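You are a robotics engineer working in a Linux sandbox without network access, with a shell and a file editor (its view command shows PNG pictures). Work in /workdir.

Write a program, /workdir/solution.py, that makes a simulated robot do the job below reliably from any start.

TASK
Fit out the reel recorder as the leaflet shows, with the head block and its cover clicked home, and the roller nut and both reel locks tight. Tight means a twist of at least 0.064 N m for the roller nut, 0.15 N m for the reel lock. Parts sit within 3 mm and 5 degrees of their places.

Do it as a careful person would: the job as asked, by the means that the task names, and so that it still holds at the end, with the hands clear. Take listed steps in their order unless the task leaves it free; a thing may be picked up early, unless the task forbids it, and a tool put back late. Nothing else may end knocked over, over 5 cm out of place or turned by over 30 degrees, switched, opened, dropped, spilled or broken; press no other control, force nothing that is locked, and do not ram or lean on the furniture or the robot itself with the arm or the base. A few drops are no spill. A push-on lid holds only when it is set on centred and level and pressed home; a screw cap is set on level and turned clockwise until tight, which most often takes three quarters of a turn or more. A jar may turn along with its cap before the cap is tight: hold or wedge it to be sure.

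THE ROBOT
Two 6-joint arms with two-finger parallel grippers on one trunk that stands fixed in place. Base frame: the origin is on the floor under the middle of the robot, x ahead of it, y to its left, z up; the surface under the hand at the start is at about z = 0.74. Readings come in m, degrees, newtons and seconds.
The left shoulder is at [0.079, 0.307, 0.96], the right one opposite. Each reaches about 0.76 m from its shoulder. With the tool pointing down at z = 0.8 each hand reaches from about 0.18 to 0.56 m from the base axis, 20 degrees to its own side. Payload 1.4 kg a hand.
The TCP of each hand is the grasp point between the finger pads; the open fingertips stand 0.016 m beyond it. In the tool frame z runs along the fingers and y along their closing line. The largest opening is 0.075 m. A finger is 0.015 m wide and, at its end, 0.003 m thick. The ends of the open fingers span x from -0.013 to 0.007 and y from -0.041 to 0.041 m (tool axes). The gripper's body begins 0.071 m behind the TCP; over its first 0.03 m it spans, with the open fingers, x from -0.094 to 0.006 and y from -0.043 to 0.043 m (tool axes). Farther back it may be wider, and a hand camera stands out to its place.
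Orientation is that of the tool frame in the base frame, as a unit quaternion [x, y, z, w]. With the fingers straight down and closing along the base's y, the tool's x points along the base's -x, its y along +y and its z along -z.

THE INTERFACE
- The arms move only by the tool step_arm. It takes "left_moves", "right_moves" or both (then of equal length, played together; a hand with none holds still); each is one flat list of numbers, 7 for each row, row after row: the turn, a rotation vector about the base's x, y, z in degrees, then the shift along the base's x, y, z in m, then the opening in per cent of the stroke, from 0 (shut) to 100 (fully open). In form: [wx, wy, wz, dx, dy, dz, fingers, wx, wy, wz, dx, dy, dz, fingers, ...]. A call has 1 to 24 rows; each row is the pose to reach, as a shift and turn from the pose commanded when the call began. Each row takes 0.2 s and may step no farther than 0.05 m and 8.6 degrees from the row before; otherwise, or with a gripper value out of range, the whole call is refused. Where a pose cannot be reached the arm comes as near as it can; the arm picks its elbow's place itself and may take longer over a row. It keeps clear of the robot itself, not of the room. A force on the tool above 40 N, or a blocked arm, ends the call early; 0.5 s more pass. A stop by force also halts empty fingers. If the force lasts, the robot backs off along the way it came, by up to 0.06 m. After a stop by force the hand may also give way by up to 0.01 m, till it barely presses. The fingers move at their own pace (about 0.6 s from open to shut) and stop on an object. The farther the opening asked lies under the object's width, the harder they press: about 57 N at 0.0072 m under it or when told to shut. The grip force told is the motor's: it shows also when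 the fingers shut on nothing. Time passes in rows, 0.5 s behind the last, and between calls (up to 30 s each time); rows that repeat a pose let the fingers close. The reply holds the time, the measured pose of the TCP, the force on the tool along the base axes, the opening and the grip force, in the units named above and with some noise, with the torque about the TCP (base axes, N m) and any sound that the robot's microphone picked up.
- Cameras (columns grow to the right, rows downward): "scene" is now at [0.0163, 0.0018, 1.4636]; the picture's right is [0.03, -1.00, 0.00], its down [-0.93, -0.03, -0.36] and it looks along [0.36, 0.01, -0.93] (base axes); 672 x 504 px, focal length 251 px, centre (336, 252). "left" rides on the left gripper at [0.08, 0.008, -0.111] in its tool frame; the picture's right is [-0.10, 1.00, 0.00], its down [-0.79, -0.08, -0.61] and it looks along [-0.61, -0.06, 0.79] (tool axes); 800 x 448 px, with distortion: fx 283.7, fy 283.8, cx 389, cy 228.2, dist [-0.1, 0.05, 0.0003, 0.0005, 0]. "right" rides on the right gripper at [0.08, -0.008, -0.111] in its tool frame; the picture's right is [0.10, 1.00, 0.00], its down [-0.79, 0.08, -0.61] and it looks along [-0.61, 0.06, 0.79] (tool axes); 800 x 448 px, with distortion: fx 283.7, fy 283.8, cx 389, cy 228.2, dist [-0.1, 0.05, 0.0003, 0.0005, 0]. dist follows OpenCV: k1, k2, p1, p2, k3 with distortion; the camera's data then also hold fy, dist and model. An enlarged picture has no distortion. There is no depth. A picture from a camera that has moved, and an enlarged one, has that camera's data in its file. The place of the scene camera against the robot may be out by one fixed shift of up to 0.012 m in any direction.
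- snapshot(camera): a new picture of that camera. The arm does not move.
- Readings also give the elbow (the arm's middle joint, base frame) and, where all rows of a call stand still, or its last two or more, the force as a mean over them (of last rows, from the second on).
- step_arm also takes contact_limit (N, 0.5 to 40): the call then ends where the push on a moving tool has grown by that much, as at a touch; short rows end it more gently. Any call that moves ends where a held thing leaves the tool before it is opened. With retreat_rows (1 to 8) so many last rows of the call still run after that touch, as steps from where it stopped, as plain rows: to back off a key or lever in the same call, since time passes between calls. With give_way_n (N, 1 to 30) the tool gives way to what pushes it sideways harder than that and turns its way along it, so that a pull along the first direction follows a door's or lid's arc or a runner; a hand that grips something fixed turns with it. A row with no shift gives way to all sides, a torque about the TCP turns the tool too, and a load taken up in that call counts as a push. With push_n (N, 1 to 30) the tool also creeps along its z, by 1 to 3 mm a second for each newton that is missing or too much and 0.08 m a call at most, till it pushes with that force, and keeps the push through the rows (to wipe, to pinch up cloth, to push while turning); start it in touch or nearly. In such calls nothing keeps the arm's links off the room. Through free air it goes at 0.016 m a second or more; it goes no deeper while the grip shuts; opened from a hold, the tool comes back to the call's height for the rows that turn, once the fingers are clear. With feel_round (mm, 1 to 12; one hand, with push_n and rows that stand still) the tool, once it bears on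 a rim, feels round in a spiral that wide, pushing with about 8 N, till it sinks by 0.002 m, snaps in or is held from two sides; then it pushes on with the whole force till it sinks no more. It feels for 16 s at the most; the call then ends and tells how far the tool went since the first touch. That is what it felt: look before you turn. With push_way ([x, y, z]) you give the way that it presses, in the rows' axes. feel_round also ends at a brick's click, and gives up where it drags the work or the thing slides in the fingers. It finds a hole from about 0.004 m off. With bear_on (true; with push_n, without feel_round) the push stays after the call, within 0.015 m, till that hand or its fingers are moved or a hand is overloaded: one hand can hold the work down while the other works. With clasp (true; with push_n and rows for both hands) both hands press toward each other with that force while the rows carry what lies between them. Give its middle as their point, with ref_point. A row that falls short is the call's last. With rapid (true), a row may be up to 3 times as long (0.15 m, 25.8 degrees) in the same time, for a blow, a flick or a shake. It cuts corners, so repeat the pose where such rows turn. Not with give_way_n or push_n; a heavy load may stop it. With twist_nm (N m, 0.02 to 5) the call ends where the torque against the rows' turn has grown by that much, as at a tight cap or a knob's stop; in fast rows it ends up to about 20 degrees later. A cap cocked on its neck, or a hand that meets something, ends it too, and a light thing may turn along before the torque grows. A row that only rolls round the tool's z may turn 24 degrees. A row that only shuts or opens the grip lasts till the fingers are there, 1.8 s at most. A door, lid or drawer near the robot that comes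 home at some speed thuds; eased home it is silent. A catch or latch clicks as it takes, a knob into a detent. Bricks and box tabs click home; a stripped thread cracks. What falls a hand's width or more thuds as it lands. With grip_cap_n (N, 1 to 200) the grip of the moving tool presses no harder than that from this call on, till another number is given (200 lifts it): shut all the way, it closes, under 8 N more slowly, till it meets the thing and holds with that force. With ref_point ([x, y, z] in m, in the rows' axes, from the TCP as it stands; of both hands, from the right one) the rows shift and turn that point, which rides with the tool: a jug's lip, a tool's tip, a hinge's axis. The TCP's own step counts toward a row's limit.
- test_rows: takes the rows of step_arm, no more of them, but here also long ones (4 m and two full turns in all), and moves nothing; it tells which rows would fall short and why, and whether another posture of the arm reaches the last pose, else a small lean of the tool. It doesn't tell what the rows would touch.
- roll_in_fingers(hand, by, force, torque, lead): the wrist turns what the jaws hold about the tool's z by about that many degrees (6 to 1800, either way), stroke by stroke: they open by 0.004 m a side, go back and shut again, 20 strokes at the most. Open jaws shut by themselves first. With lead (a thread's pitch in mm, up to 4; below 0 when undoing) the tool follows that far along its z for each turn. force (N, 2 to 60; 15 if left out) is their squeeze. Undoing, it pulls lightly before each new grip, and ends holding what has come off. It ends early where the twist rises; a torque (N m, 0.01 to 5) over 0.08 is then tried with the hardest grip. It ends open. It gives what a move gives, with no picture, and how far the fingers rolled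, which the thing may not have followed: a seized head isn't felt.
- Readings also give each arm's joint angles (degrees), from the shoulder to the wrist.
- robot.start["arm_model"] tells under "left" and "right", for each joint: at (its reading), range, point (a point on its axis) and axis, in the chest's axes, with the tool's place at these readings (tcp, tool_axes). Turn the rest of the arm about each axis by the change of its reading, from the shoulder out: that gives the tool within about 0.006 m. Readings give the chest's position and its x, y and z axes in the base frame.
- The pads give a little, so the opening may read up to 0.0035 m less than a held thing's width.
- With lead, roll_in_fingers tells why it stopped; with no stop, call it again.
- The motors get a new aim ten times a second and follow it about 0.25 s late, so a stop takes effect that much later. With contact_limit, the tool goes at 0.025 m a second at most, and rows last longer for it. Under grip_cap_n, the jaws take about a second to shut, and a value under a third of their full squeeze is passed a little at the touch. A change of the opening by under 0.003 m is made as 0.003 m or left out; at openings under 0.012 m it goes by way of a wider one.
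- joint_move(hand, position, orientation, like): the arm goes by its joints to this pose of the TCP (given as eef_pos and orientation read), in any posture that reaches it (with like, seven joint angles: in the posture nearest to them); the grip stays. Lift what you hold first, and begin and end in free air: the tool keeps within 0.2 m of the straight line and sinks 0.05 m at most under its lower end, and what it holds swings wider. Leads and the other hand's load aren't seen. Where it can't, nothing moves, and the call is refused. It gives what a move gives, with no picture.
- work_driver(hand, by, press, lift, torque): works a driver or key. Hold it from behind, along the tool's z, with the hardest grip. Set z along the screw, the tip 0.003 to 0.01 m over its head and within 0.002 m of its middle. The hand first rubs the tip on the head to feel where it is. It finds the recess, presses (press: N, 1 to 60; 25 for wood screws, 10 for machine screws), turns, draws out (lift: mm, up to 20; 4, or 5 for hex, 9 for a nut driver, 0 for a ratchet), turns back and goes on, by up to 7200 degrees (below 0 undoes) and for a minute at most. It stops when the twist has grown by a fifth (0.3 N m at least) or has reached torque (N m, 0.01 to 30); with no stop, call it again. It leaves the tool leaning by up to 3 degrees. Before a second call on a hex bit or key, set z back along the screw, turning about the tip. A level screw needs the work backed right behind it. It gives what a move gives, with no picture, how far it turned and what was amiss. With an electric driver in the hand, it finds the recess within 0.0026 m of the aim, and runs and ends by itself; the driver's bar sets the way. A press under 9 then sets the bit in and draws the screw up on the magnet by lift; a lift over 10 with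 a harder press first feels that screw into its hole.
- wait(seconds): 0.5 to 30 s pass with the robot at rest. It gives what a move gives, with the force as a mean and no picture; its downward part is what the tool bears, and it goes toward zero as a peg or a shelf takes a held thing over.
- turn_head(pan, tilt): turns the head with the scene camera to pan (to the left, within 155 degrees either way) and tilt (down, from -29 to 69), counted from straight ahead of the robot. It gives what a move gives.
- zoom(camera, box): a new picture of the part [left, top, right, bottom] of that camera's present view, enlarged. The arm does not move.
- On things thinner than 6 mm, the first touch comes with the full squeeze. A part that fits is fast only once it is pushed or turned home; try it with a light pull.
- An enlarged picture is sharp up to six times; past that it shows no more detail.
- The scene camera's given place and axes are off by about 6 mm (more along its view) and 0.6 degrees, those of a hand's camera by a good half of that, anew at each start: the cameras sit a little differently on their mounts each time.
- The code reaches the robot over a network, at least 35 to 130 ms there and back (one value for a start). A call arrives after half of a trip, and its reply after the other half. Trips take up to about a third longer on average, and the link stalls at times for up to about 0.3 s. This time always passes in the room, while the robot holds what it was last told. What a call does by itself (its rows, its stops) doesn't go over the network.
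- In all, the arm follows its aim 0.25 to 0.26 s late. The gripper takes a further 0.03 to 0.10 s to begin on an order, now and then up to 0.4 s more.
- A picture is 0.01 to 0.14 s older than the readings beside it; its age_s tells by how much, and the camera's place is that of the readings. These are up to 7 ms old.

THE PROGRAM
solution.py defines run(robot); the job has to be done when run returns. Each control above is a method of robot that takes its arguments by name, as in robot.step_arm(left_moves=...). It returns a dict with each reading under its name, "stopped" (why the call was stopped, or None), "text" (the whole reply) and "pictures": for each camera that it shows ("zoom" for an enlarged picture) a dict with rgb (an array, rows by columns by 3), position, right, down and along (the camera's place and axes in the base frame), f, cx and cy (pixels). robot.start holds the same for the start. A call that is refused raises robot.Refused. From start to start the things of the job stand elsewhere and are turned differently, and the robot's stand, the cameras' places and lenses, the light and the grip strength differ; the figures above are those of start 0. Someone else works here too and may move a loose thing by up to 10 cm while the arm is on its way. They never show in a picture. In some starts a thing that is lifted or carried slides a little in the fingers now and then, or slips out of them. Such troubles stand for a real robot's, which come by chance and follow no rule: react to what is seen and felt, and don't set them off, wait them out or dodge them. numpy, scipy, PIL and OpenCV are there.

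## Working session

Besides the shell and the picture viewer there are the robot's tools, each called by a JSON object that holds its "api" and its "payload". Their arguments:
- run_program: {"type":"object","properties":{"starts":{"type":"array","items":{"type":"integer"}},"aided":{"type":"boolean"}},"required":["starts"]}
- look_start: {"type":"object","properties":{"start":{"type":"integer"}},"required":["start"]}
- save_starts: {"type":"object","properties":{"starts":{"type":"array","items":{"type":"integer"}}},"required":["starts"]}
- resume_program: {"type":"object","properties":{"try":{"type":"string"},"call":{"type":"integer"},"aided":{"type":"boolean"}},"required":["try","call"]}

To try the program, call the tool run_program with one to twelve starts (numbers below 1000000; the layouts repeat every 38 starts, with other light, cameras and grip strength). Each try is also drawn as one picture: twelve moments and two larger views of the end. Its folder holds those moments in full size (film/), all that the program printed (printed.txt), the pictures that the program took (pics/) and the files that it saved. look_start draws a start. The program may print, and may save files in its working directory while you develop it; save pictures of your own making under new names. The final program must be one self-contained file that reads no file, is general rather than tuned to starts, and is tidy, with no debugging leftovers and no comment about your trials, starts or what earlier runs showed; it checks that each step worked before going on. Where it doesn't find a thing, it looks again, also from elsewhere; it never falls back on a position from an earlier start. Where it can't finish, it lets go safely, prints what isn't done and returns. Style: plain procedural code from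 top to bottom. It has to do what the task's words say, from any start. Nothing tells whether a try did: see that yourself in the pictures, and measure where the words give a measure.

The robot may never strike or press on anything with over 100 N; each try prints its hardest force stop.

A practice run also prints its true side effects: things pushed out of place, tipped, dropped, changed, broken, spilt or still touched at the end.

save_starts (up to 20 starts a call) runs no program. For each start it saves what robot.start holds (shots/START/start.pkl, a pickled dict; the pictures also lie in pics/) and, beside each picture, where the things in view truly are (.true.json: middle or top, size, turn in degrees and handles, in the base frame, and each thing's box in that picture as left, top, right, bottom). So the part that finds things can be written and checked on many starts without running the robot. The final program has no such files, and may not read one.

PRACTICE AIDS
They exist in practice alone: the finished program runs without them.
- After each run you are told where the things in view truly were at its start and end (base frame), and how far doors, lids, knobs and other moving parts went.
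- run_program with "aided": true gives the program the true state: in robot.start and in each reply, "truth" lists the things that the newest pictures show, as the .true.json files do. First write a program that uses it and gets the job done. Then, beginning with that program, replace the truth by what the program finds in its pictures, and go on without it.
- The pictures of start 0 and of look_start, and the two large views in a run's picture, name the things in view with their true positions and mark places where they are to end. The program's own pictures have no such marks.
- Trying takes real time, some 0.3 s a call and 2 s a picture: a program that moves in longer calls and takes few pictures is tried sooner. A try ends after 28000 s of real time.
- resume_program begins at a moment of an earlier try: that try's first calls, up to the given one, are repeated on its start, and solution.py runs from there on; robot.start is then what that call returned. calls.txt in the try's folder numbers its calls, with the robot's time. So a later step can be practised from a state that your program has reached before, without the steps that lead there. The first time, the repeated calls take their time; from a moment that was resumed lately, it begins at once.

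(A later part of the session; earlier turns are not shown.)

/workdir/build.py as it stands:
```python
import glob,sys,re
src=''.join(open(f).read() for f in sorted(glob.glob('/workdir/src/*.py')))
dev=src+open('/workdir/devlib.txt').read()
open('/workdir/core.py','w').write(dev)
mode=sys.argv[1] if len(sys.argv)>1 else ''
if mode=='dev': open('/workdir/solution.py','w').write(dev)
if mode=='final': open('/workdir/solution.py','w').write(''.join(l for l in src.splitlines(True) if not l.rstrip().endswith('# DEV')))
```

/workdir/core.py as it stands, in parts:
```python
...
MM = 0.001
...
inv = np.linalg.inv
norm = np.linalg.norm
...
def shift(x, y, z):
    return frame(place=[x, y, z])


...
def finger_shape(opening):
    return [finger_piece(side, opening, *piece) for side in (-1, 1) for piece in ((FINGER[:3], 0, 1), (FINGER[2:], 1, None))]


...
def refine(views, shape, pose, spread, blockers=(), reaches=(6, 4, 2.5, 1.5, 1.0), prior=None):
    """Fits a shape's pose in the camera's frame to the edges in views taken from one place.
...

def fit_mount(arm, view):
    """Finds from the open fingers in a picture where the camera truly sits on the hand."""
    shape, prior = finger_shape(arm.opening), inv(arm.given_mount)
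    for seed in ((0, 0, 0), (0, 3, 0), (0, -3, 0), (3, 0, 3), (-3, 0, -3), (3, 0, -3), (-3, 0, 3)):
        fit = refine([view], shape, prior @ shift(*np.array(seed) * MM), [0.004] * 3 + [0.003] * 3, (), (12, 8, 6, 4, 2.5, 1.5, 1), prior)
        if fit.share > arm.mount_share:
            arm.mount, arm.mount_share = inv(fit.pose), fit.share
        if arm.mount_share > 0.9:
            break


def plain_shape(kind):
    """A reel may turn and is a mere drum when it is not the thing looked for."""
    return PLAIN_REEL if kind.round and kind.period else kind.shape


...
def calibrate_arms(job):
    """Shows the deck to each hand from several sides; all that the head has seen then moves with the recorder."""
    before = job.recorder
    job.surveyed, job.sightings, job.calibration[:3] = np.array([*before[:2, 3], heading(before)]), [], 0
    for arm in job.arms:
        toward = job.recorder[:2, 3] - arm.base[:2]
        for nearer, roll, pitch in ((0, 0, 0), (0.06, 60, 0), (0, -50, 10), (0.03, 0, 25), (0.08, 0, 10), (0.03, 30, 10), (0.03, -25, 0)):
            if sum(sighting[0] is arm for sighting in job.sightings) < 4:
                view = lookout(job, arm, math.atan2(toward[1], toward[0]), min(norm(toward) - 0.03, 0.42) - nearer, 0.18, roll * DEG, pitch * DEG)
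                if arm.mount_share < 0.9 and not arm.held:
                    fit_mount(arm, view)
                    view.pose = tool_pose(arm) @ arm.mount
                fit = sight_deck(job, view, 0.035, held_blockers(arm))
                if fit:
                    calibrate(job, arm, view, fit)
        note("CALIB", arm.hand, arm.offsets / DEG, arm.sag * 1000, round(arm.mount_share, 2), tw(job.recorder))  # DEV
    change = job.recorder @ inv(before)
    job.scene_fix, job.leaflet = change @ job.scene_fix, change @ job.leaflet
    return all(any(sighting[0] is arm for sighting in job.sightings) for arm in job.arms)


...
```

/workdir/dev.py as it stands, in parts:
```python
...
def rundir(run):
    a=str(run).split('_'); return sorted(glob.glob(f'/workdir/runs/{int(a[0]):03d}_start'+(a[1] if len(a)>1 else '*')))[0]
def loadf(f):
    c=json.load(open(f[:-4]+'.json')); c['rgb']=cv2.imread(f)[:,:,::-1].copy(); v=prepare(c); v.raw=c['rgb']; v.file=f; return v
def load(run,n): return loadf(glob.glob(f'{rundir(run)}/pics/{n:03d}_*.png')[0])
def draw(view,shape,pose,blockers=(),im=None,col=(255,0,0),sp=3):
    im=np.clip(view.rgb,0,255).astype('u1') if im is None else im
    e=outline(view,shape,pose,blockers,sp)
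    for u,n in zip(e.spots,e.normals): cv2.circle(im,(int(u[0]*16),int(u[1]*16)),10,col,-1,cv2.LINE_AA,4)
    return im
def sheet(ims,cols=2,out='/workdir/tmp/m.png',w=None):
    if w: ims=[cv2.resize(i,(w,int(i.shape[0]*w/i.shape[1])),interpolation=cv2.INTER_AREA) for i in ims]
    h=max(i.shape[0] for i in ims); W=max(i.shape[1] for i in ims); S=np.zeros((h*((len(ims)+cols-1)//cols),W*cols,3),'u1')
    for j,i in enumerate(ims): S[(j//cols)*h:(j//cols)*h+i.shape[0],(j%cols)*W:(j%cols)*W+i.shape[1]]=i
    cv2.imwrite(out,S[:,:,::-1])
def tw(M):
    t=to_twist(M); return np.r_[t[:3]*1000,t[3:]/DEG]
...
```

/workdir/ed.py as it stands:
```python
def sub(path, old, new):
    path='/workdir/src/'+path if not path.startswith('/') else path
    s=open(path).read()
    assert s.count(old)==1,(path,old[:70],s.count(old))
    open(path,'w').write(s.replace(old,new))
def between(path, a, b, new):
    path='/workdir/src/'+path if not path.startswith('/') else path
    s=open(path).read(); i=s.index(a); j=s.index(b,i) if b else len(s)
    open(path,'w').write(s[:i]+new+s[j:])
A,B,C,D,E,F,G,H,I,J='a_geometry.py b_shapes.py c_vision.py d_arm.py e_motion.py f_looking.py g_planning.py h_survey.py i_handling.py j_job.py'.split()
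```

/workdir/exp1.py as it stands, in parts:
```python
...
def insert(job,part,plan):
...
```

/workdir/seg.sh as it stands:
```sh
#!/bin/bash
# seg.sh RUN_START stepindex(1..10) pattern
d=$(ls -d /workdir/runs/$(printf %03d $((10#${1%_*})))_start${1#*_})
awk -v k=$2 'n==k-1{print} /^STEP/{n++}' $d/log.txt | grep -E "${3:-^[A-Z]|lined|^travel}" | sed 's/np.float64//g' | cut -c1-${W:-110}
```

```bash
cd /workdir; W=260 ./seg.sh 26_81 2 '.' | grep -v -E "^found|settle" | sed -n '58,90p'; python3 mp.py 26_81 3 600 0 104 109 110 113 114 2>&1 | tail -3; cat mp.py
```

```text
[136 t195 r send5] p [387.09  -6.77 854.31] lag [ 0.09 -0.21 -0.12 -1.03  0.1  -0.51] F [-0.1, 0.1, -0.7] op 17.5  
[137 t196 r send6] p [387.88  -5.05 855.14] lag [ 0.   -1.52 -0.17  0.02 -0.02  0.5 ] F [3.0, 4.5, -1.7] op 17.5  
  pic 55 (call 138) snapshot {'camera': 'right'}
  deck 0.92 361 [-3.54 -5.04 -0.67  0.29  0.2  -0.27] [0.11 0.15 0.11 0.08 0.07 0.06]
[139 t198 r send5] p [387.68  -6.36 854.54] lag [ 0.03 -0.25 -0.12 -0.95  0.01 -0.7 ] F [0.7, 1.2, -0.1] op 17.5  
[140 t200 r send5] p [388.17  -5.66 855.14] lag [ 0.02 -1.55 -0.14 -0.04 -0.03  0.67] F [4.1, 4.8, -2.0] op 17.5  
  pic 56 (call 141) snapshot {'camera': 'right'}
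  deck 0.93 362 [-3.17 -4.45 -0.77  0.29  0.2  -0.35] [0.11 0.15 0.11 0.08 0.07 0.06]
  lined up 4 roll 66
[142 t202 r send5] p [387.06  -6.28 851.36] lag [-0.06  1.28 -0.19 -0.02 -0.03  0.06] F [-1.8, -1.2, 1.6] op 17.2  
[143 t204 r send5] p [379.35 -10.16 837.97] lag [-0.06  1.05  0.6   0.49 -0.45  0.01] F [-1.0, -2.1, 1.5] op 0.0  stopped in row 5 (right hand): the held thing left the tool; the commanded pose is now the measured one
  pic 57 (call 144) snapshot {'camera': 'right'}
  deck 0.94 337 [-3.52 -5.74 -1.71  0.23 -0.01 -0.14] [0.12 0.19 0.12 0.07 0.07 0.07]
  pic 58 (call 145) zoom {'camera': 'right', 'box': [293, 155, 453, 245]}
  held 0.76 237 [ 7.4  -3.47 -3.25 -3.6  -2.03  0.05]
[146 t207 r send8] p [378.38 -11.52 861.45] lag [ 0.03 -1.27 -1.35  0.77 -0.    0.04] F [0.0, -1.1, -4.0] op 0.0  
[147 t210 r send8] p [378.35 -11.97 888.45] lag [ 0.05 -1.41 -1.35  1.1   0.02  0.08] F [-0.7, -0.9, -4.7] op 0.0  
[148 t211 r send3] p [378.06 -12.48 888.02] lag [ 0.   -0.03 -0.04 -0.08 -0.04 -0.03] F [0.2, 0.6, 0.7] op 39.9  
[149 t212 r bearings0] p [378.05 -12.48 888.01] lag [-0.    0.02 -0.04  0.04 -0.   -0.  ] F [1.2, 0.2, -0.5] op 39.9  
[150 t213 r send6] p [378.05 -12.06 922.35] lag [-0.03 -1.6  -0.65  0.44  0.04  0.06] F [0.3, -1.0, -4.7] op 39.9  
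travel right 0 0 0.005 [-75.34  -2.94  90.69  93.85  -2.19   1.09]
[152 t220 r send24] p [ 118.92 -512.05  991.32] lag [-0.83 -0.8   0.72  0.54 -0.69 -1.  ] F [2.7, -4.9, 2.8] op 39.9  
  pic 59 (call 153) snapshot {'camera': 'scene'}
  pic 60 (call 154) zoom {'camera': 'scene', 'box': [451, 292, 647, 439]}
  pic 61 (call 155) zoom {'camera': 'scene', 'box': [304, 282, 479, 413]}
  pic 62 (call 156) zoom {'camera': 'scene', 'box': [157, 263, 335, 397]}
  pic 63 (call 157) zoom {'camera': 'scene', 'box': [20, 242, 211, 385]}
  pic 64 (call 158) zoom {'camera': 'scene', 'box': [445, 218, 610, 341]}
  pic 65 (call 159) zoom {'camera': 'scene', 'box': [319, 210, 468, 322]}
  pic 66 (call 160) zoom {'camera': 'scene', 'box': [192, 196, 344, 310]}
  pic 67 (call 161) zoom {'camera': 'scene', 'box': [73, 180, 234, 301]}
  pic 68 (call 162) zoom {'camera': 'scene', 'box': [441, 162, 582, 268]}
  pic 69 (call 163) zoom {'camera': 'scene', 'box': [327, 154, 462, 255]}
    im=cv2.imread(m[c])[:,:,::-1].copy(); cv2.putText(im,str(c),(5,25),0,0.9,(255,0,255),2); ims.append(im)
                  ~^^^
KeyError: 0
"""mp.py RUN COLS W call...  -> pictures of those calls"""
import sys; from dev import *
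d=rundir(sys.argv[1]); m=picmap(sys.argv[1]); cs=[]
for a in sys.argv[4:]:
    if '-' in a: lo,hi=map(int,a.split('-')); cs+=[c for c in sorted(m) if lo<=c<=hi]
    else: cs.append(int(a))
ims=[]
for c in cs:
    im=cv2.imread(m[c])[:,:,::-1].copy(); cv2.putText(im,str(c),(5,25),0,0.9,(255,0,255),2); ims.append(im)
sheet(ims,int(sys.argv[2]),w=int(sys.argv[3])); print(cs)
```

```bash
cd /workdir; W=200 ./seg.sh 26_81 2 '.' | sed -n '1,20p'; python3 mp.py 26_81 3 600 93-114 144 145
```

```text
PLAN guide roller right 30 7.9 False call 93
travel left 0 0 0.0 [75.76 -1.   90.5  93.3   0.63 -1.11]
[94 t144 l send18] p [115.44 511.37 988.35] lag [ 0.07 -0.99 -1.36  0.71  0.68  0.62] F [1.6, 0.5, -3.1] op 40.6  
travel right 0 0 0.005 [-2.38 63.18 33.92 54.6  -3.22 -0.93]
[95 t149 r send24] p [ 649.21 -310.71  811.97] lag [-0.05  1.01  0.54 -2.16  0.07 -0.36] F [-15.6, 0.0, -0.1] op 39.9  
  pic 41 (call 97) snapshot {'camera': 'right'}
  pic 42 (call 98) zoom {'camera': 'right', 'box': [193, 9, 555, 211]}
  lying guide roller [(0.77)] 149 match 0.93 [ 1.43  6.13 -3.89 -0.77  0.29 -0.  ] z 0.7361
[99 t152 r send5] p [ 642.37 -316.03  774.46] lag [-0.22  1.    1.67 -1.97  0.42  0.56] F [-1.2, -0.1, 2.4] op 39.9  
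  settle 0 [ 1.43  1.39 -0.43  0.14 -0.67  0.16]
  pic 43 (call 101) snapshot {'camera': 'right'}
  pic 44 (call 102) zoom {'camera': 'right', 'box': [298, 116, 474, 215]}
  lying guide roller [(0.82)] 372 match 0.89 [-3.02  1.23 -0.29 -0.38  0.21 -0.  ] z 0.7358
[103 t155 r send6] p [ 642.95 -315.63  757.09] lag [-0.5   1.34  1.17 -1.19 -0.58 -0.64] F [1.2, 0.8, 2.7] op 39.9  
  settle 0 [-0.59 -2.12 -1.92 -0.06 -0.06 -0.13]
[104 t157 r send5] p [ 643.54 -316.8   757.99] lag [-0.06 -0.11 -0.07  0.8   0.73  0.9 ] F [0.2, -0.5, -0.6] op 39.9  
  settle 1 [-1.21 -0.75 -2.82  0.34  0.05  0.55]
[105 t158 r send5] p [ 642.17 -316.8   753.65] lag [-0.08  1.19 -0.1   0.01  0.54  0.69] F [-6.9, -0.2, 1.9] op 39.9  
  settle 2 [ 0.3  -0.64  1.56  0.42 -0.36  1.28]
[106 t160 r send6] p [ 642.19 -316.    754.35] lag [-0.06  0.1  -0.05 -0.03  0.08  0.02] F [1.0, 0.3, 0.6] op 17.5 {'grip_cap_n': 30} 
[93, 97, 98, 101, 102, 109, 110, 113, 114, 144, 145]
```

View /workdir/tmp/m.png

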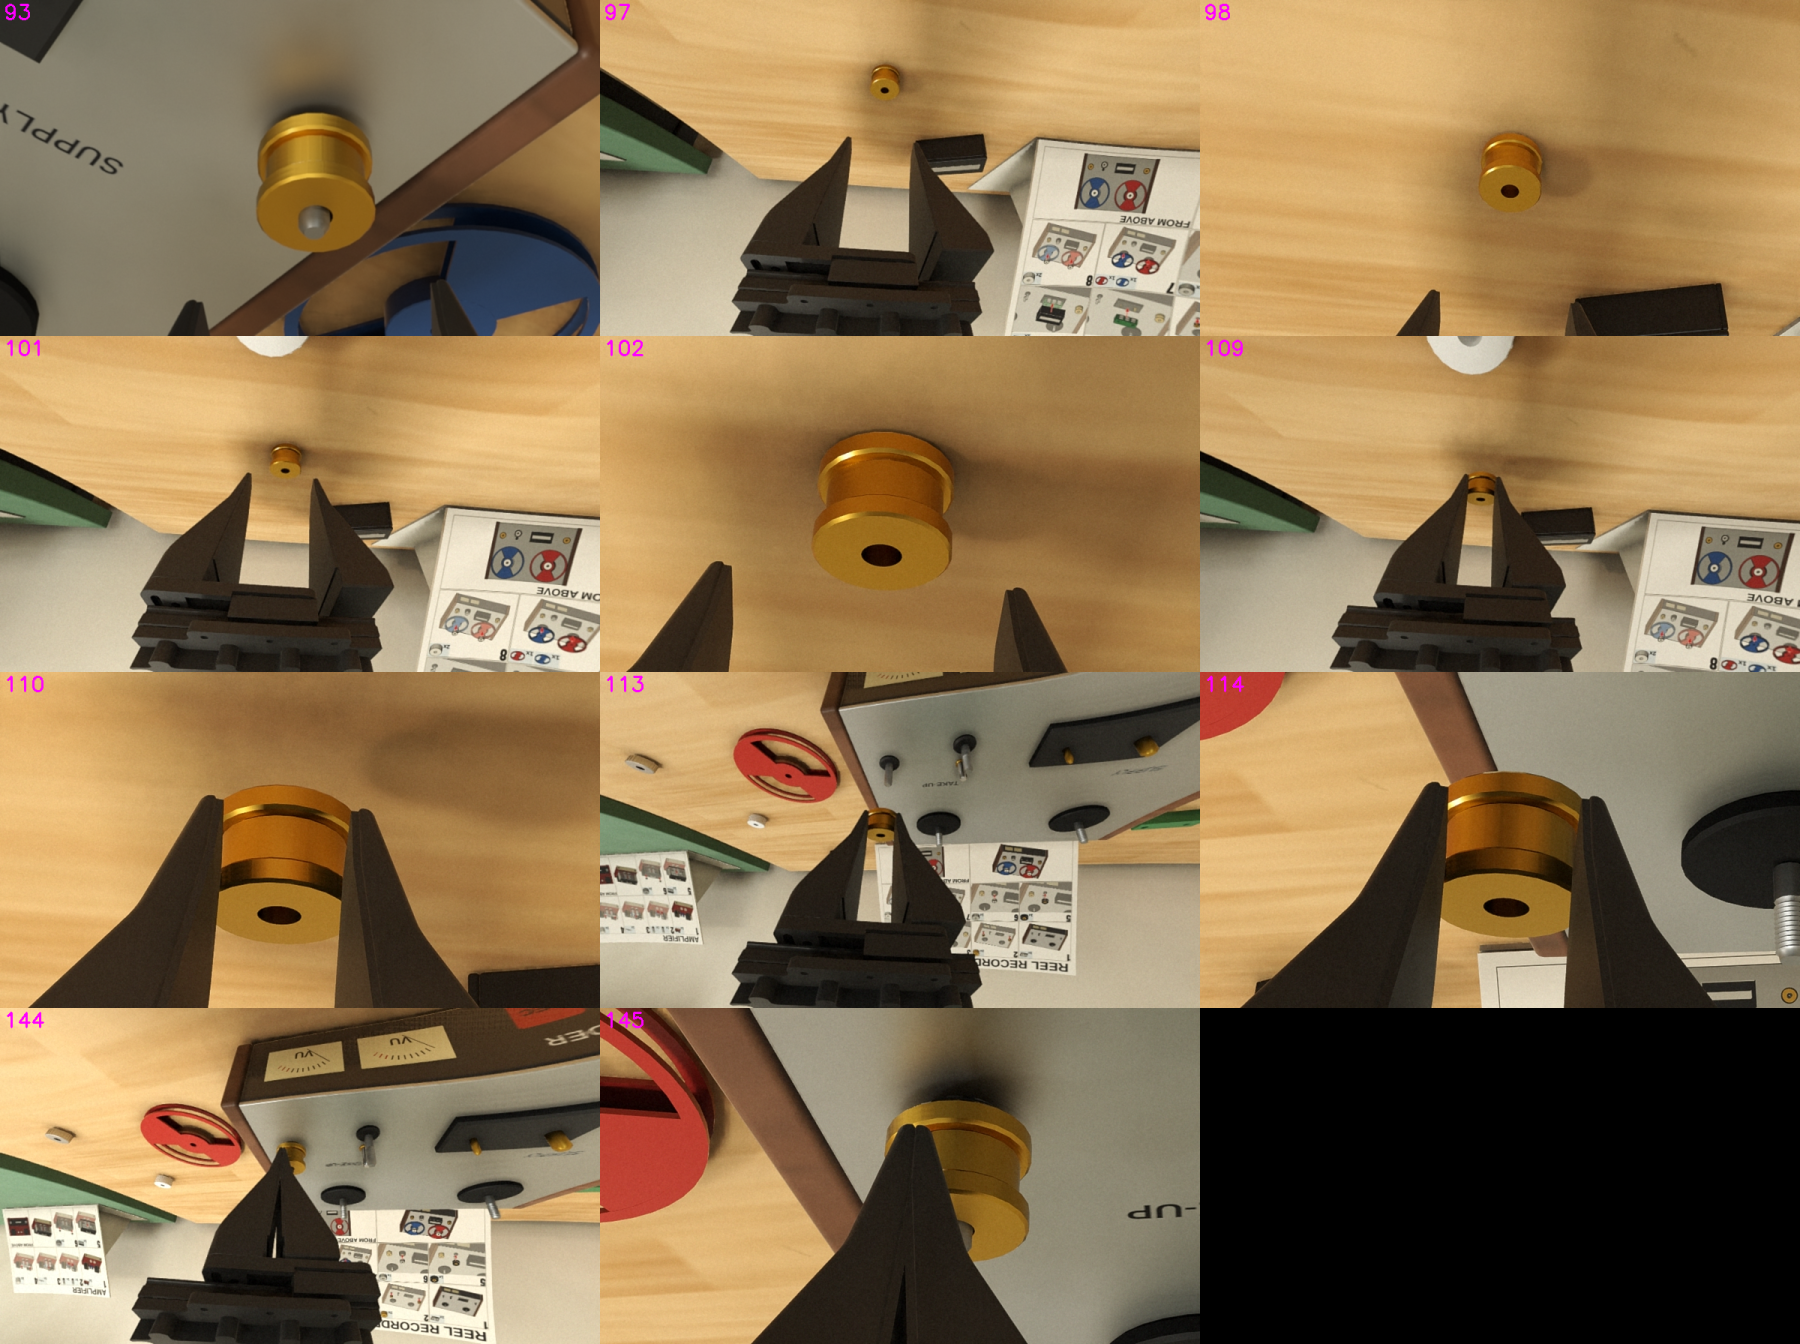

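```bash
cd /workdir; python3 mp.py 26_84 3 600 94 95 99 100 106 107 110 111 113 122; W=230 ./seg.sh 26_84 2 '^\[|^[A-Z]|held|travel|lying|deck' | grep -v -E "^found" | sed -n '43,100p' | cut -c1-200
```

```text
[94, 95, 99, 100, 106, 107, 110, 111, 113, 122]
  deck 0.99 286 [-0.61 -1.73 -4.55 -0.51 -0.49  0.39] [0.12 0.09 0.19 0.13 0.08 0.05]
[135 t197 r send7] p [266.27 -91.34 859.07] lag [ 0.12  2.05 -0.04 -0.34  2.85 -0.01] F [-4.7, -0.3, 6.1] op 21.3  
[136 t199 r send5] p [266.15 -91.24 858.78] lag [-0.05  1.64  1.03 -1.01  3.44  0.02] F [-2.3, -0.1, 6.9] op 21.3  
  deck 1.0 315 [ 0.38 -2.92 -5.61 -0.84 -0.73  0.34] [0.12 0.08 0.17 0.11 0.07 0.05]
  held 0.87 235 [ -0.27  -3.3    1.4  -13.11   0.81  -0.68]
CONTACT guide roller [ 3.87 11.51  7.1   4.9   1.14 -1.92]
[139 t202 r send4] p [266.54 -90.93 860.56] lag [ 0.13  0.01 -0.09 -0.18  0.37 -0.  ] F [0.6, -0.3, -1.5] op 21.3  
  held 0.88 233 [ -0.32  -3.25   1.3  -12.88   0.99  -0.71]
[142 t206 r send11] p [269.57 -98.76 861.2 ] lag [-0.62  0.96 -0.47  0.06  0.52 -0.58] F [-6.7, 1.6, 2.6] op 21.3  
[143 t207 r send5] p [270.44 -97.61 860.61] lag [-0.14  1.47 -0.15 -2.12  1.74  0.77] F [-4.2, -0.5, 5.2] op 21.3  
[144 t209 r send5] p [271.02 -98.24 860.42] lag [-0.27  1.49 -0.16 -2.13  2.04  0.05] F [-4.7, 0.6, 5.6] op 21.3  
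[145 t211 r send5] p [270.61 -97.65 860.62] lag [-0.12  1.35 -0.16 -2.18  1.88  0.49] F [-3.4, -0.9, 4.7] op 21.3  
  deck 0.98 335 [-0.57 -2.31 -4.1  -0.87 -0.46  0.24] [0.13 0.09 0.16 0.11 0.07 0.06]
[147 t212 r send5] p [270.9  -97.35 860.92] lag [-0.04 -0.06 -0.13 -2.34  1.93  0.74] F [-2.0, -1.1, 1.8] op 21.3  
[148 t214 r send5] p [270.99 -97.34 860.92] lag [ 0.02 -0.16 -0.15 -2.5   2.2   0.58] F [-1.1, -0.9, 1.5] op 21.3  
[149 t216 r send5] p [271.39 -97.64 860.63] lag [ 0.06 -0.19 -0.11 -2.6   2.26  0.12] F [-0.2, 0.3, 0.7] op 21.3  
  deck 0.99 333 [-0.42 -1.93 -3.86 -0.7  -0.42  0.29] [0.14 0.09 0.16 0.11 0.07 0.06]
[151 t217 r send5] p [271.7  -97.54 860.53] lag [-0.02 -0.09 -0.18 -2.65  2.34 -0.12] F [1.1, -1.0, 0.6] op 21.3  
[152 t219 r send5] p [271.5  -97.44 860.63] lag [-0.04 -0.13 -0.15 -2.11  2.38  0.01] F [-0.1, -0.4, 2.0] op 21.3  
[153 t220 r send5] p [271.61 -97.44 860.53] lag [ 0.01 -0.15 -0.16 -2.23  2.43 -0.02] F [0.8, 0.0, 2.0] op 21.3  
  deck 0.99 333 [-0.44 -1.82 -4.06 -0.67 -0.5   0.25] [0.13 0.09 0.16 0.11 0.07 0.06]
[155 t222 r send5] p [271.72 -97.41 860.52] lag [ 0.   -0.15 -0.14 -2.38  2.42  0.  ] F [-0.1, -0.3, 1.8] op 21.3  
[156 t224 r send5] p [271.81 -97.41 860.51] lag [-0.01 -0.15 -0.12 -2.53  2.38  0.03] F [0.3, -0.5, 1.6] op 21.3  
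[157 t225 r send5] p [272.1  -97.22 860.51] lag [ 0.   -0.13 -0.17 -2.52  2.46 -0.02] F [0.9, 0.2, 2.2] op 21.3  
  deck 0.99 334 [-0.55 -1.45 -3.88 -0.59 -0.48  0.25] [0.14 0.09 0.16 0.11 0.07 0.06]
[159 t227 r send5] p [271.9  -97.24 860.72] lag [-0.01 -0.13 -0.14 -2.11  2.43 -0.  ] F [2.5, -0.1, 1.7] op 21.3  
[160 t229 r send5] p [271.91 -97.22 860.71] lag [-0.01 -0.17 -0.12 -2.13  2.45  0.01] F [0.3, -0.2, 0.6] op 21.3  
[161 t230 r send5] p [271.9  -97.12 860.71] lag [-0.03 -0.15 -0.13 -2.24  2.44  0.04] F [1.9, -0.2, 2.3] op 21.3  
  deck 1.0 333 [-0.75 -2.03 -3.81 -0.69 -0.47  0.33] [0.14 0.09 0.16 0.11 0.07 0.06]
[163 t233 r send8] p [268.6  -93.3  859.96] lag [-0.    1.97 -0.02 -0.58  2.6   0.05] F [-3.5, -0.7, 6.7] op 21.3  
[164 t234 r send5] p [268.61 -93.69 859.45] lag [ 0.04  1.72  0.87 -1.49  3.67  0.02] F [-0.6, 0.0, 6.2] op 21.3  
  deck 0.99 362 [-0.51 -3.99 -5.34 -0.97 -0.72  0.52] [0.13 0.09 0.15 0.1  0.07 0.05]
  held 0.87 241 [ 0.07 -0.56 -0.26 -2.24  0.11  0.03]
CONTACT guide roller [ 4.36  8.08  8.94  4.39  1.57 -2.29]
[167 t236 r send4] p [268.69 -92.79 860.74] lag [-0.05 -0.07 -0.12 -0.06  0.36 -0.02] F [0.8, 0.3, -0.9] op 21.3  
  held 0.88 242 [ 0.08 -0.56 -0.28 -2.25  0.07  0.03]
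[170 t239 r send8] p [270.64 -92.25 885.29] lag [ 0.   -1.41 -0.75  1.08 -0.02  0.03] F [0.3, -0.6, -3.5] op 21.3  
travel right 0 0 0.0 [  7.84  45.11 105.88  69.03 -19.27  19.57]
[171 t241 r send10] p [ 198.34 -187.24  808.26] lag [-1.25  3.87  1.03 -5.59  7.54 -7.83] F [0.3, -0.9, 0.7] op 21.3  stopped in row 9 (right hand): the force on the tool passed its limit at 40 N (the
[172 t242 r bearings0] p [ 199.14 -185.19  808.15] lag [-0.09  0.01 -0.01  0.2   0.4  -1.  ] F [0.0, 0.5, 0.5] op 21.3  
[174 t244 r send6] p [ 261.47 -135.64  844.32] lag [ 0.06  1.09 -0.82  1.35 -1.49  0.59] F [-5.6, -0.9, 1.6] op 21.3  
travel right 0 0 0.0 [  7.84  45.11 105.88  69.03 -19.27  19.57]
[175 t247 r send8] p [ 199.72 -207.76  802.04] lag [-0.64  1.42  1.55 -5.38  1.85 -1.66] F [5.3, 4.4, 10.5] op 21.3  
  held 0.82 259 [ 0.36 -1.1   0.53 -2.94 -1.15  0.  ]
[179 t251 r send13] p [ 200.49 -208.64  807.14] lag [ -0.56   6.43   1.65 -14.17   2.03  -1.39] F [2.8, 2.2, 31.8] op 21.3  
[180 t253 r send4] p [ 201.78 -206.11  814.51] lag [-0.14  0.81  0.4  -1.55  0.67 -0.21] F [3.9, 1.7, 3.3] op 40.3  
[181 t255 r send6] p [ 202.07 -205.79  848.9 ] lag [-0.07 -0.93  0.23  1.24  0.04  0.03] F [3.8, -0.1, -3.5] op 40.3  
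PLAN guide roller right -24 15.1 False call 182
travel right 0.17 0 0.01 [ 18.77  23.74 115.53  63.09  -9.4   22.6 ]
[183 t261 r send17] p [ 196.11 -209.1   808.33] lag [-0.36  0.73  0.47 -0.66  0.5  -0.65] F [-0.6, 1.1, 3.0] op 40.3  
  lying guide roller [(0.41)] 160 match 0.21 [  1.09 -21.12   0.45  -0.16   0.02   0.  ] z 0.7404
travel right 0 0 0.0 [-76.33  -1.63  90.3   91.13  -0.98   3.26]
[187 t267 r send17] p [ 117.53 -511.72  988.85] lag [-0.73 -1.16 -1.09  0.6   0.2  -0.93] F [1.3, 0.6, -3.8] op 40.3  
PLAN guide roller right -12 10.0 False call 200
travel right 0 0 0.0 [  5.14  -0.88 139.01  43.46 -12.85  84.55]
[201 t283 r send17] p [ 218.42 -206.74  808.85] lag [ 0.64  0.74  0.58 -1.03 -0.88  0.92] F [1.8, -1.3, 1.9] op 40.3  
  lying guide roller [(0.43)] 162 match 0.29 [ 0.97  0.34 -0.16  0.41 -0.07  0.  ] z 0.7398
travel right 0 0 0.0 [-76.33  -1.63  90.3   91.13  -0.98   3.26]
```

View /workdir/tmp/m.png

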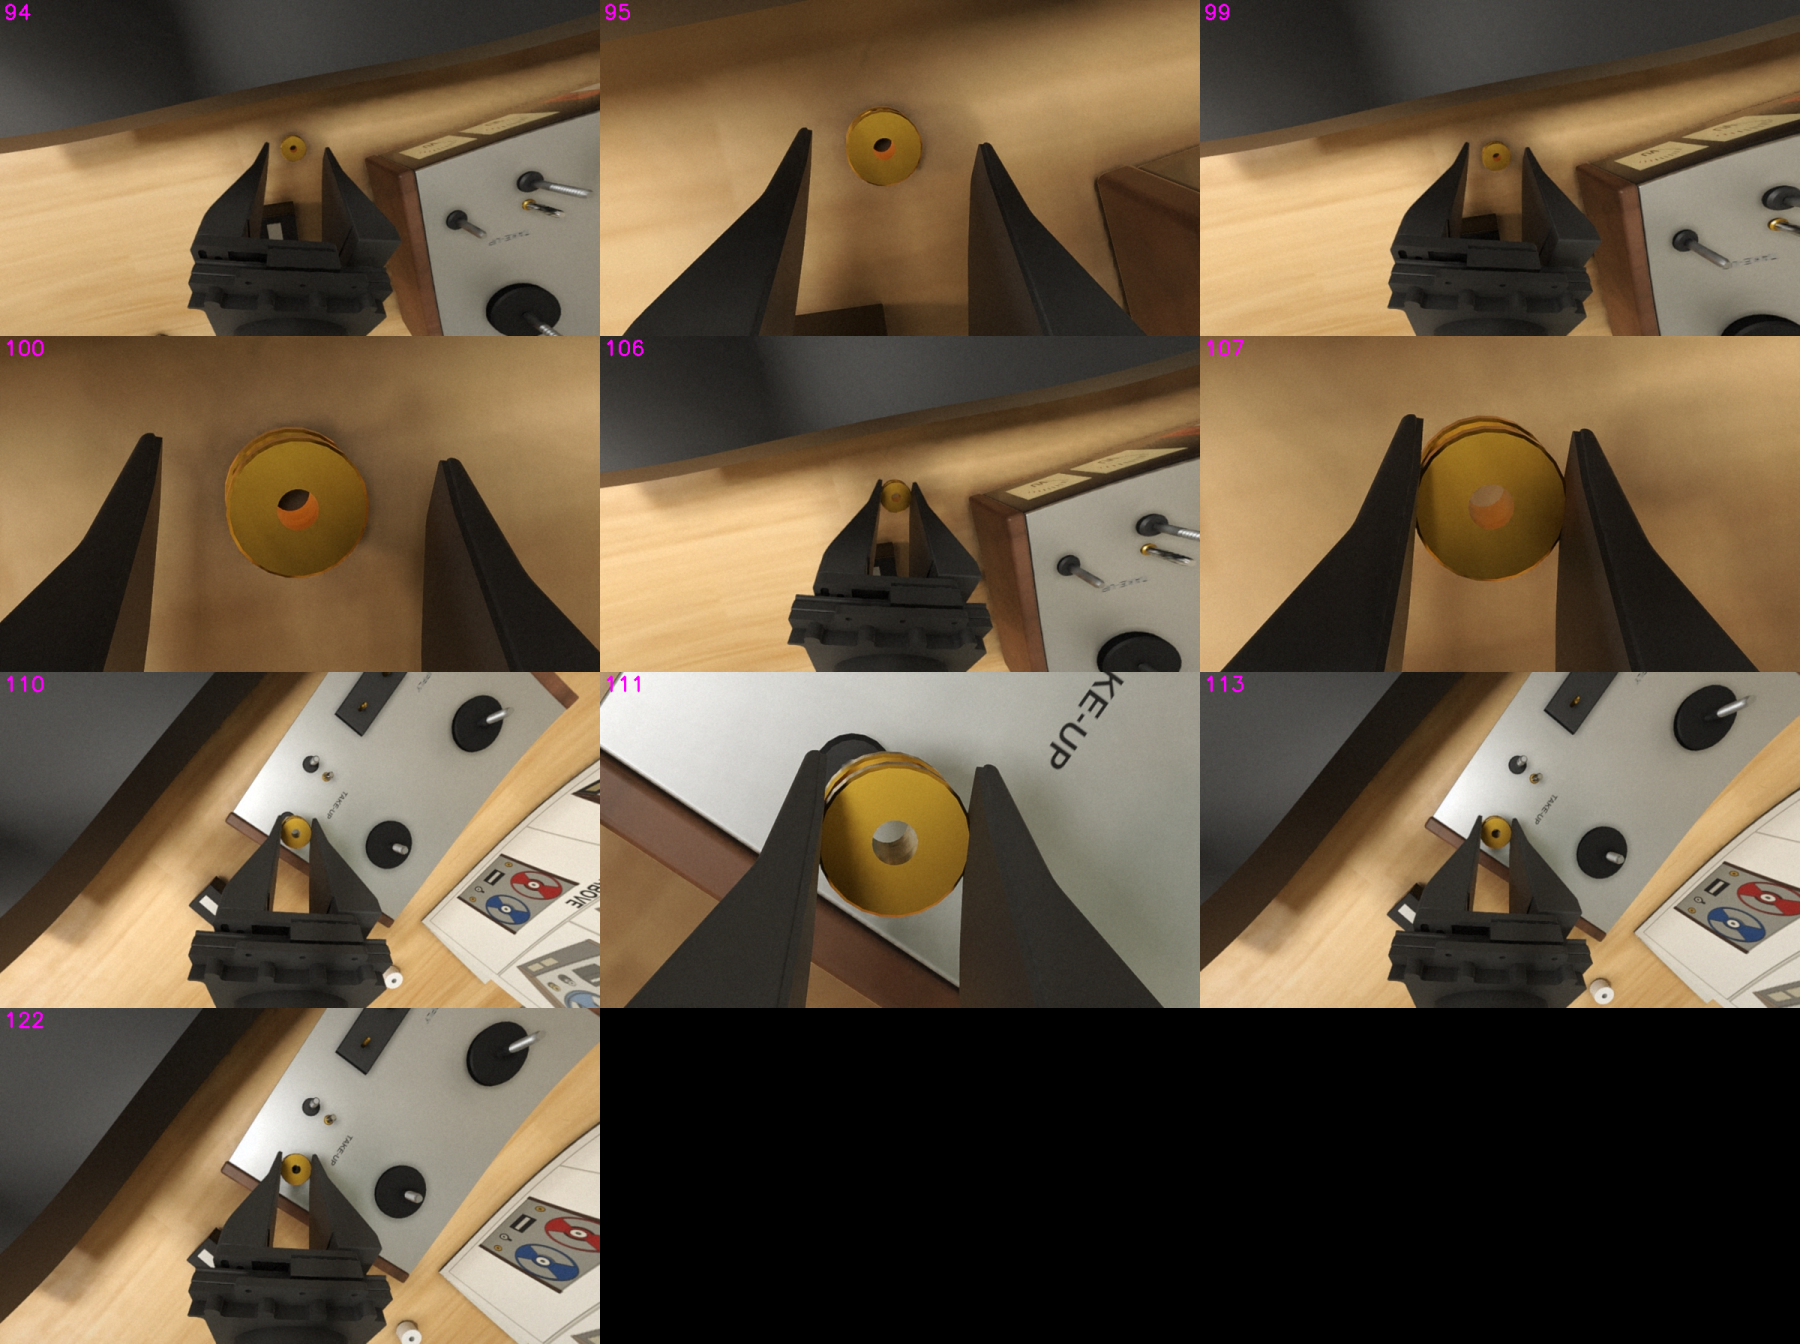

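```bash
cd /workdir; grep -h "^CALIB" runs/02[0456]_*/log.txt | sed 's/.*\] \([01]\.[0-9]*\) \[.*/\1/' | sort | uniq -c | head -12; cat > tmp/mt.py <<'E'
import sys; sys.path.insert(0,'/workdir')
from dev import *
d=rundir(sys.argv[1]); hand=sys.argv[2]
j=pickle.load(open(sorted(glob.glob(d+'/job_*.pkl'))[0],'rb'))
arm=[a for a in j['arms'] if a.hand==hand][0]
print(tw(inv(arm.given_mount)@arm.mount),arm.mount_share)
ims=[]
for f in sorted(glob.glob(d+f'/pics/*_{hand}.png'))[:4]:
    v=loadf(f); shape=finger_shape(0.075)
    im=draw(v,shape,inv(arm.given_mount),col=(255,0,0)); im=draw(v,shape,inv(arm.mount),im=im,col=(0,255,0))
    ims.append(cv2.resize(im[120:420,180:620],None,fx=2,fy=2))
sheet(ims,2)
E
python3 tmp/mt.py 26_81 right
```

```text
      1 0.56
      1 0.89
      6 0.9
      4 0.91
      5 0.92
      1 0.93
     10 0.94
      9 0.95
      2 0.96
     13 0.97
     11 0.98
     33 1.0
[ 4.89  3.29 -2.35  0.    0.01 -0.  ] 0.5645161290322581
```

View /workdir/tmp/m.png

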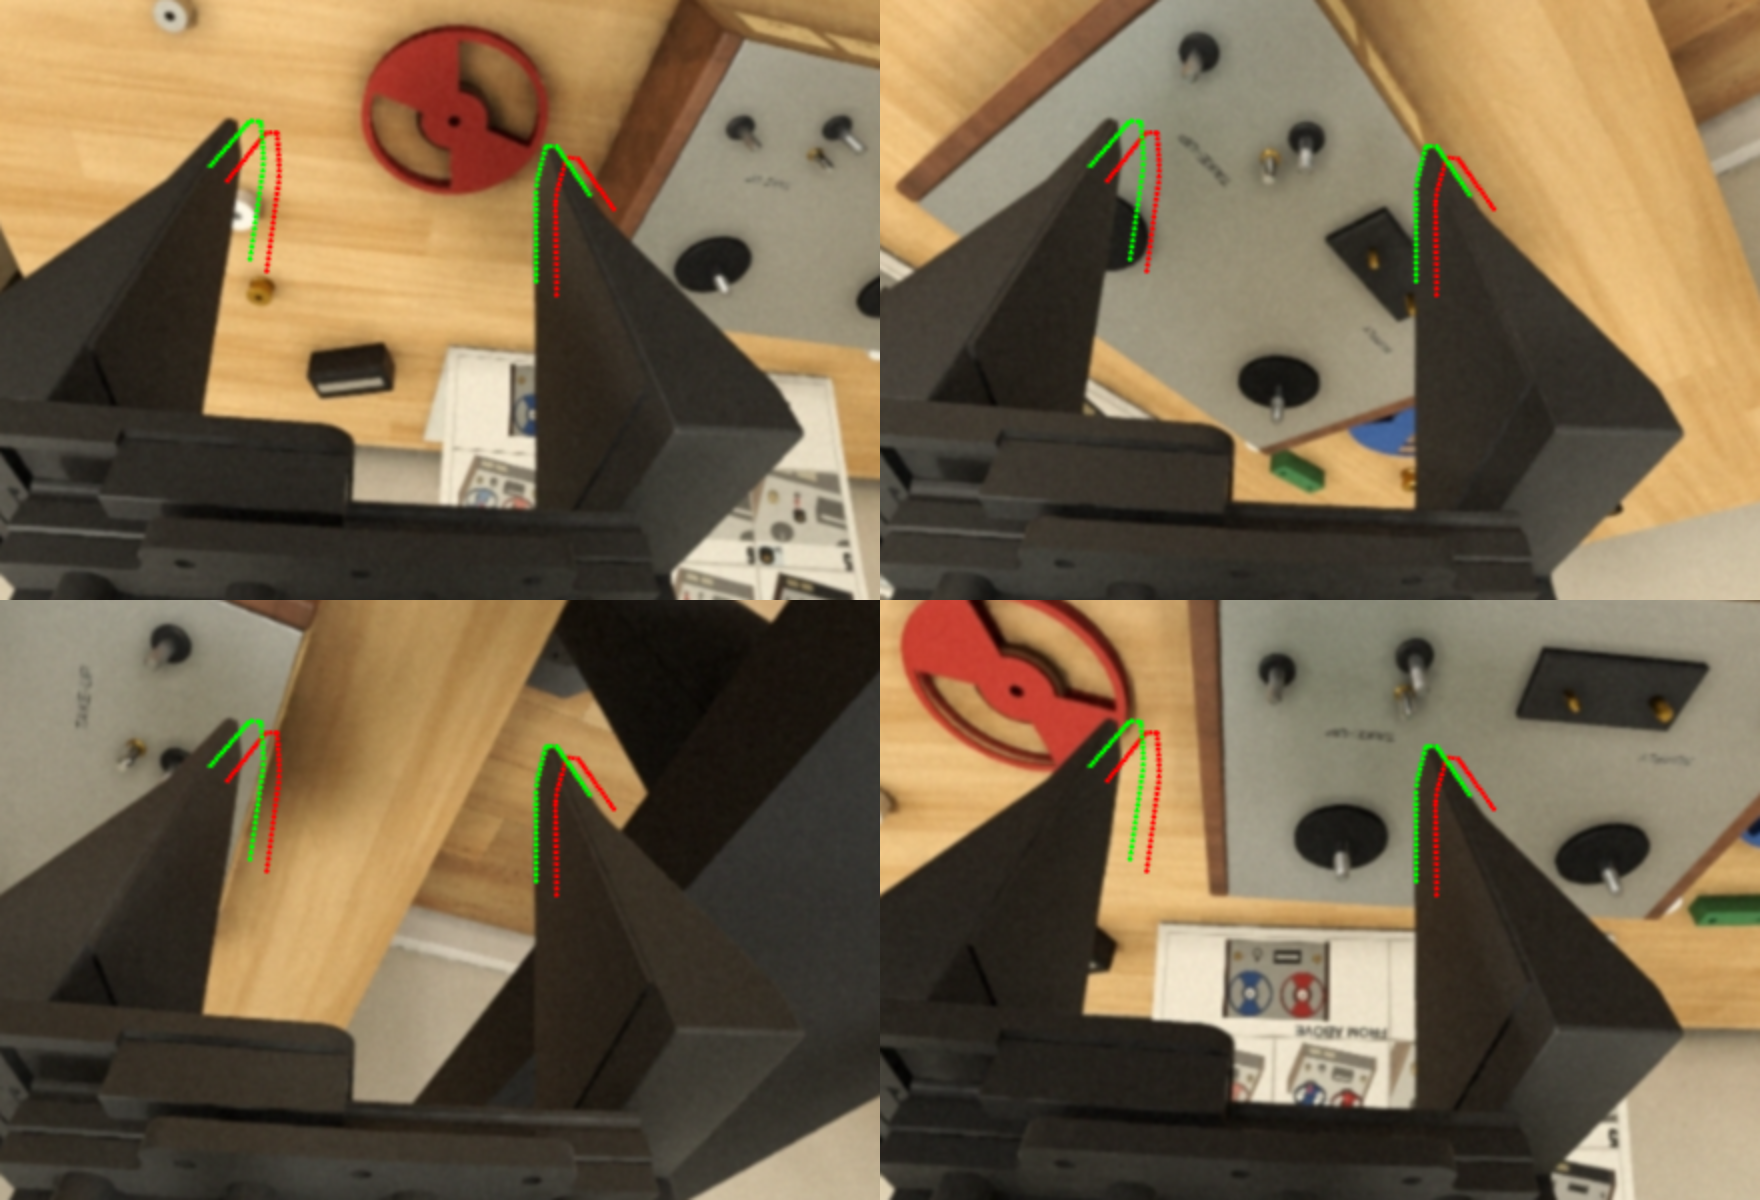

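```bash
cd /workdir; python3 - <<'E'
from ed import *
between(F,"def fit_mount(arm, view):","def plain_shape",'''def fit_mount(arm, view):
    """Finds from the open fingers in a picture where the camera truly sits on the hand."""
    shape, prior = finger_shape(arm.opening), inv(arm.given_mount)
    for seed in sorted(itertools.product(np.arange(-12, 13, 6) * MM, repeat=3), key=norm):
        if arm.mount_share > 0.88:
            break
        fit = refine([view], shape, prior @ shift(*seed), [0.005] * 3 + [0.003] * 3, (), (12, 8, 6, 4, 2.5, 1.5, 1), prior)
        if fit.share > arm.mount_share:
            arm.mount, arm.mount_share = inv(fit.pose), fit.share


''')
sub(H,"if arm.mount_share < 0.9 and not arm.held:","if not arm.held:")
E
python3 build.py; cat > tmp/mt2.py <<'E'
import sys; sys.path.insert(0,'/workdir')
from dev import *
A=[]
for d in sorted(glob.glob('/workdir/runs/02[0456]_*')):
    fs=sorted(glob.glob(d+'/job_*.pkl'))
    if not fs: continue
    j=pickle.load(open(fs[0],'rb'))
    for arm in j['arms']:
        old=tw(inv(arm.given_mount)@arm.mount)[:3]; os_=arm.mount_share
        arm.mount_share=0; arm.opening=0.075; t=time.time(); n=0
        for f in sorted(glob.glob(d+f'/pics/*_{arm.hand}.png'))[:4]:
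            n+=arm.mount_share<=0.88
            fit_mount(arm,loadf(f))
        new=tw(inv(arm.given_mount)@arm.mount)[:3]; A.append(new)
        if norm(new-old)>0.7 or n>1 or norm(new)>8: print(d[-11:],arm.hand,old,round(os_,2),new,round(arm.mount_share,2),n,round(time.time()-t,1))
A=np.array(A); print(len(A),A.mean(0),A.std(0))
E
python3 tmp/mt2.py
```

```text
020_start38 right [-0.57  0.39 -1.63] 0.94 [-0.57  0.39 -1.65] 0.94 3 3.8
020_start39 right [-0.42 -1.41  0.54] 0.92 [-0.42 -1.43  0.56] 0.92 2 2.0
020_start42 left [-1.   -5.82 -1.67] 0.92 [-1.   -5.83 -1.67] 0.92 3 3.7
020_start42 right [-1.62 -0.65  7.6 ] 0.91 [-1.61 -0.65  7.77] 0.9 2 1.9
020_start47 left [-0.94 -0.84 -2.7 ] 1.0 [-0.94 -0.82 -2.91] 1.0 2 1.9
020_start47 right [  2.42  -0.81 -11.17] 1.0 [  2.42  -0.76 -11.45] 1.0 1 0.1
020_start49 left [ 1.19 -0.53  9.62] 0.97 [ 1.18 -0.64 10.1 ] 0.97 1 0.1
020_start50 right [-1.31 -0.97 -1.33] 0.98 [-1.29 -0.81 -1.41] 0.89 2 1.9
020_start51 right [-3.87 -1.63 -7.32] 0.98 [-3.88 -1.58 -7.58] 0.98 1 0.1
020_start54 right [-4.58  1.3   6.56] 0.98 [-4.59  1.28  6.61] 1.0 2 2.0
020_start55 right [-4.56  0.7   3.26] 0.91 [-4.56  0.69  3.27] 0.89 2 1.9
024_start40 left [ 0.82 -1.07  7.12] 1.0 [ 0.83 -1.1   7.18] 1.0 2 1.9
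024_start46 right [ 2.49 -0.1  -7.67] 0.95 [ 2.51 -0.04 -7.79] 0.95 1 0.1
024_start47 left [-0.94 -0.84 -2.71] 1.0 [-0.94 -0.81 -2.93] 1.0 2 1.9
024_start47 right [  2.42  -0.81 -11.17] 1.0 [  2.42  -0.76 -11.45] 1.0 1 0.1
024_start48 right [-0.69  1.98 -4.4 ] 0.9 [-0.69  2.   -4.45] 0.9 2 1.8
024_start57 left [-2.25  1.28 11.29] 0.96 [-2.19  1.53 10.89] 0.91 3 3.8
025_start39 right [-0.43 -1.39  0.53] 0.92 [-0.43 -1.4   0.55] 0.92 2 1.8
025_start40 left [ 0.83 -1.08  7.14] 1.0 [ 0.83 -1.11  7.2 ] 1.0 2 1.8
025_start42 left [-0.99 -5.81 -1.71] 0.94 [-0.99 -5.81 -1.7 ] 0.94 3 3.5
025_start42 right [-1.62 -0.66  7.63] 0.9 [-1.61 -0.66  7.78] 0.87 4 7.0
025_start46 right [ 2.49 -0.1  -7.67] 0.95 [ 2.51 -0.04 -7.79] 0.95 1 0.1
025_start48 right [-0.69  1.98 -4.39] 0.9 [-0.69  2.   -4.44] 0.9 2 1.8
025_start49 left [ 1.19 -0.53  9.62] 0.97 [ 1.18 -0.64 10.1 ] 0.97 1 0.1
025_start57 left [-2.26  1.29 11.25] 0.96 [-2.19  1.55 10.87] 0.91 3 3.8
026_start78 left [-1.64 -2.83  8.46] 0.98 [-1.69 -2.69  8.03] 0.89 1 0.1
026_start80 left [-0.95 -4.82  0.44] 0.91 [-0.95 -4.81  0.45] 0.91 3 3.5
026_start80 right [-1.42  2.33  2.62] 0.89 [-1.42  2.33  2.63] 0.89 2 1.8
026_start81 left [ 1.66 -2.49 -3.75] 1.0 [ 1.67 -2.45 -3.99] 1.0 2 1.7
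026_start81 right [ 4.89  3.29 -2.35] 0.56 [7.56 1.94 8.64] 0.97 1 0.1
026_start82 right [1.7  1.54 1.83] 1.0 [1.67 1.55 1.83] 0.85 4 7.0
026_start83 right [-0.53 -0.29  1.89] 1.0 [-0.52 -0.26  1.68] 1.0 3 3.7
026_start84 right [-2.82  0.34 -4.22] 0.97 [-2.83  0.39 -4.47] 0.98 2 1.9
026_start85 left [ 1.45 -6.34  8.6 ] 0.95 [ 1.47 -6.45  8.66] 1.0 2 1.9
026_start85 right [ 2.7  -3.46 -6.91] 0.93 [ 2.71 -3.44 -7.16] 0.92 1 0.1
026_start86 left [-1.57  0.46  8.44] 1.0 [-1.57  0.45  8.48] 1.0 1 0.1
026_start86 right [ 2.52 -4.86  4.87] 1.0 [ 2.52 -4.88  4.9 ] 1.0 4 5.4
026_start87 left [-0.3  -1.49  5.38] 0.94 [-0.29 -1.52  5.45] 0.97 4 5.5
96 [-0.35 -1.09  1.52] [2.12 2.24 4.71]
```

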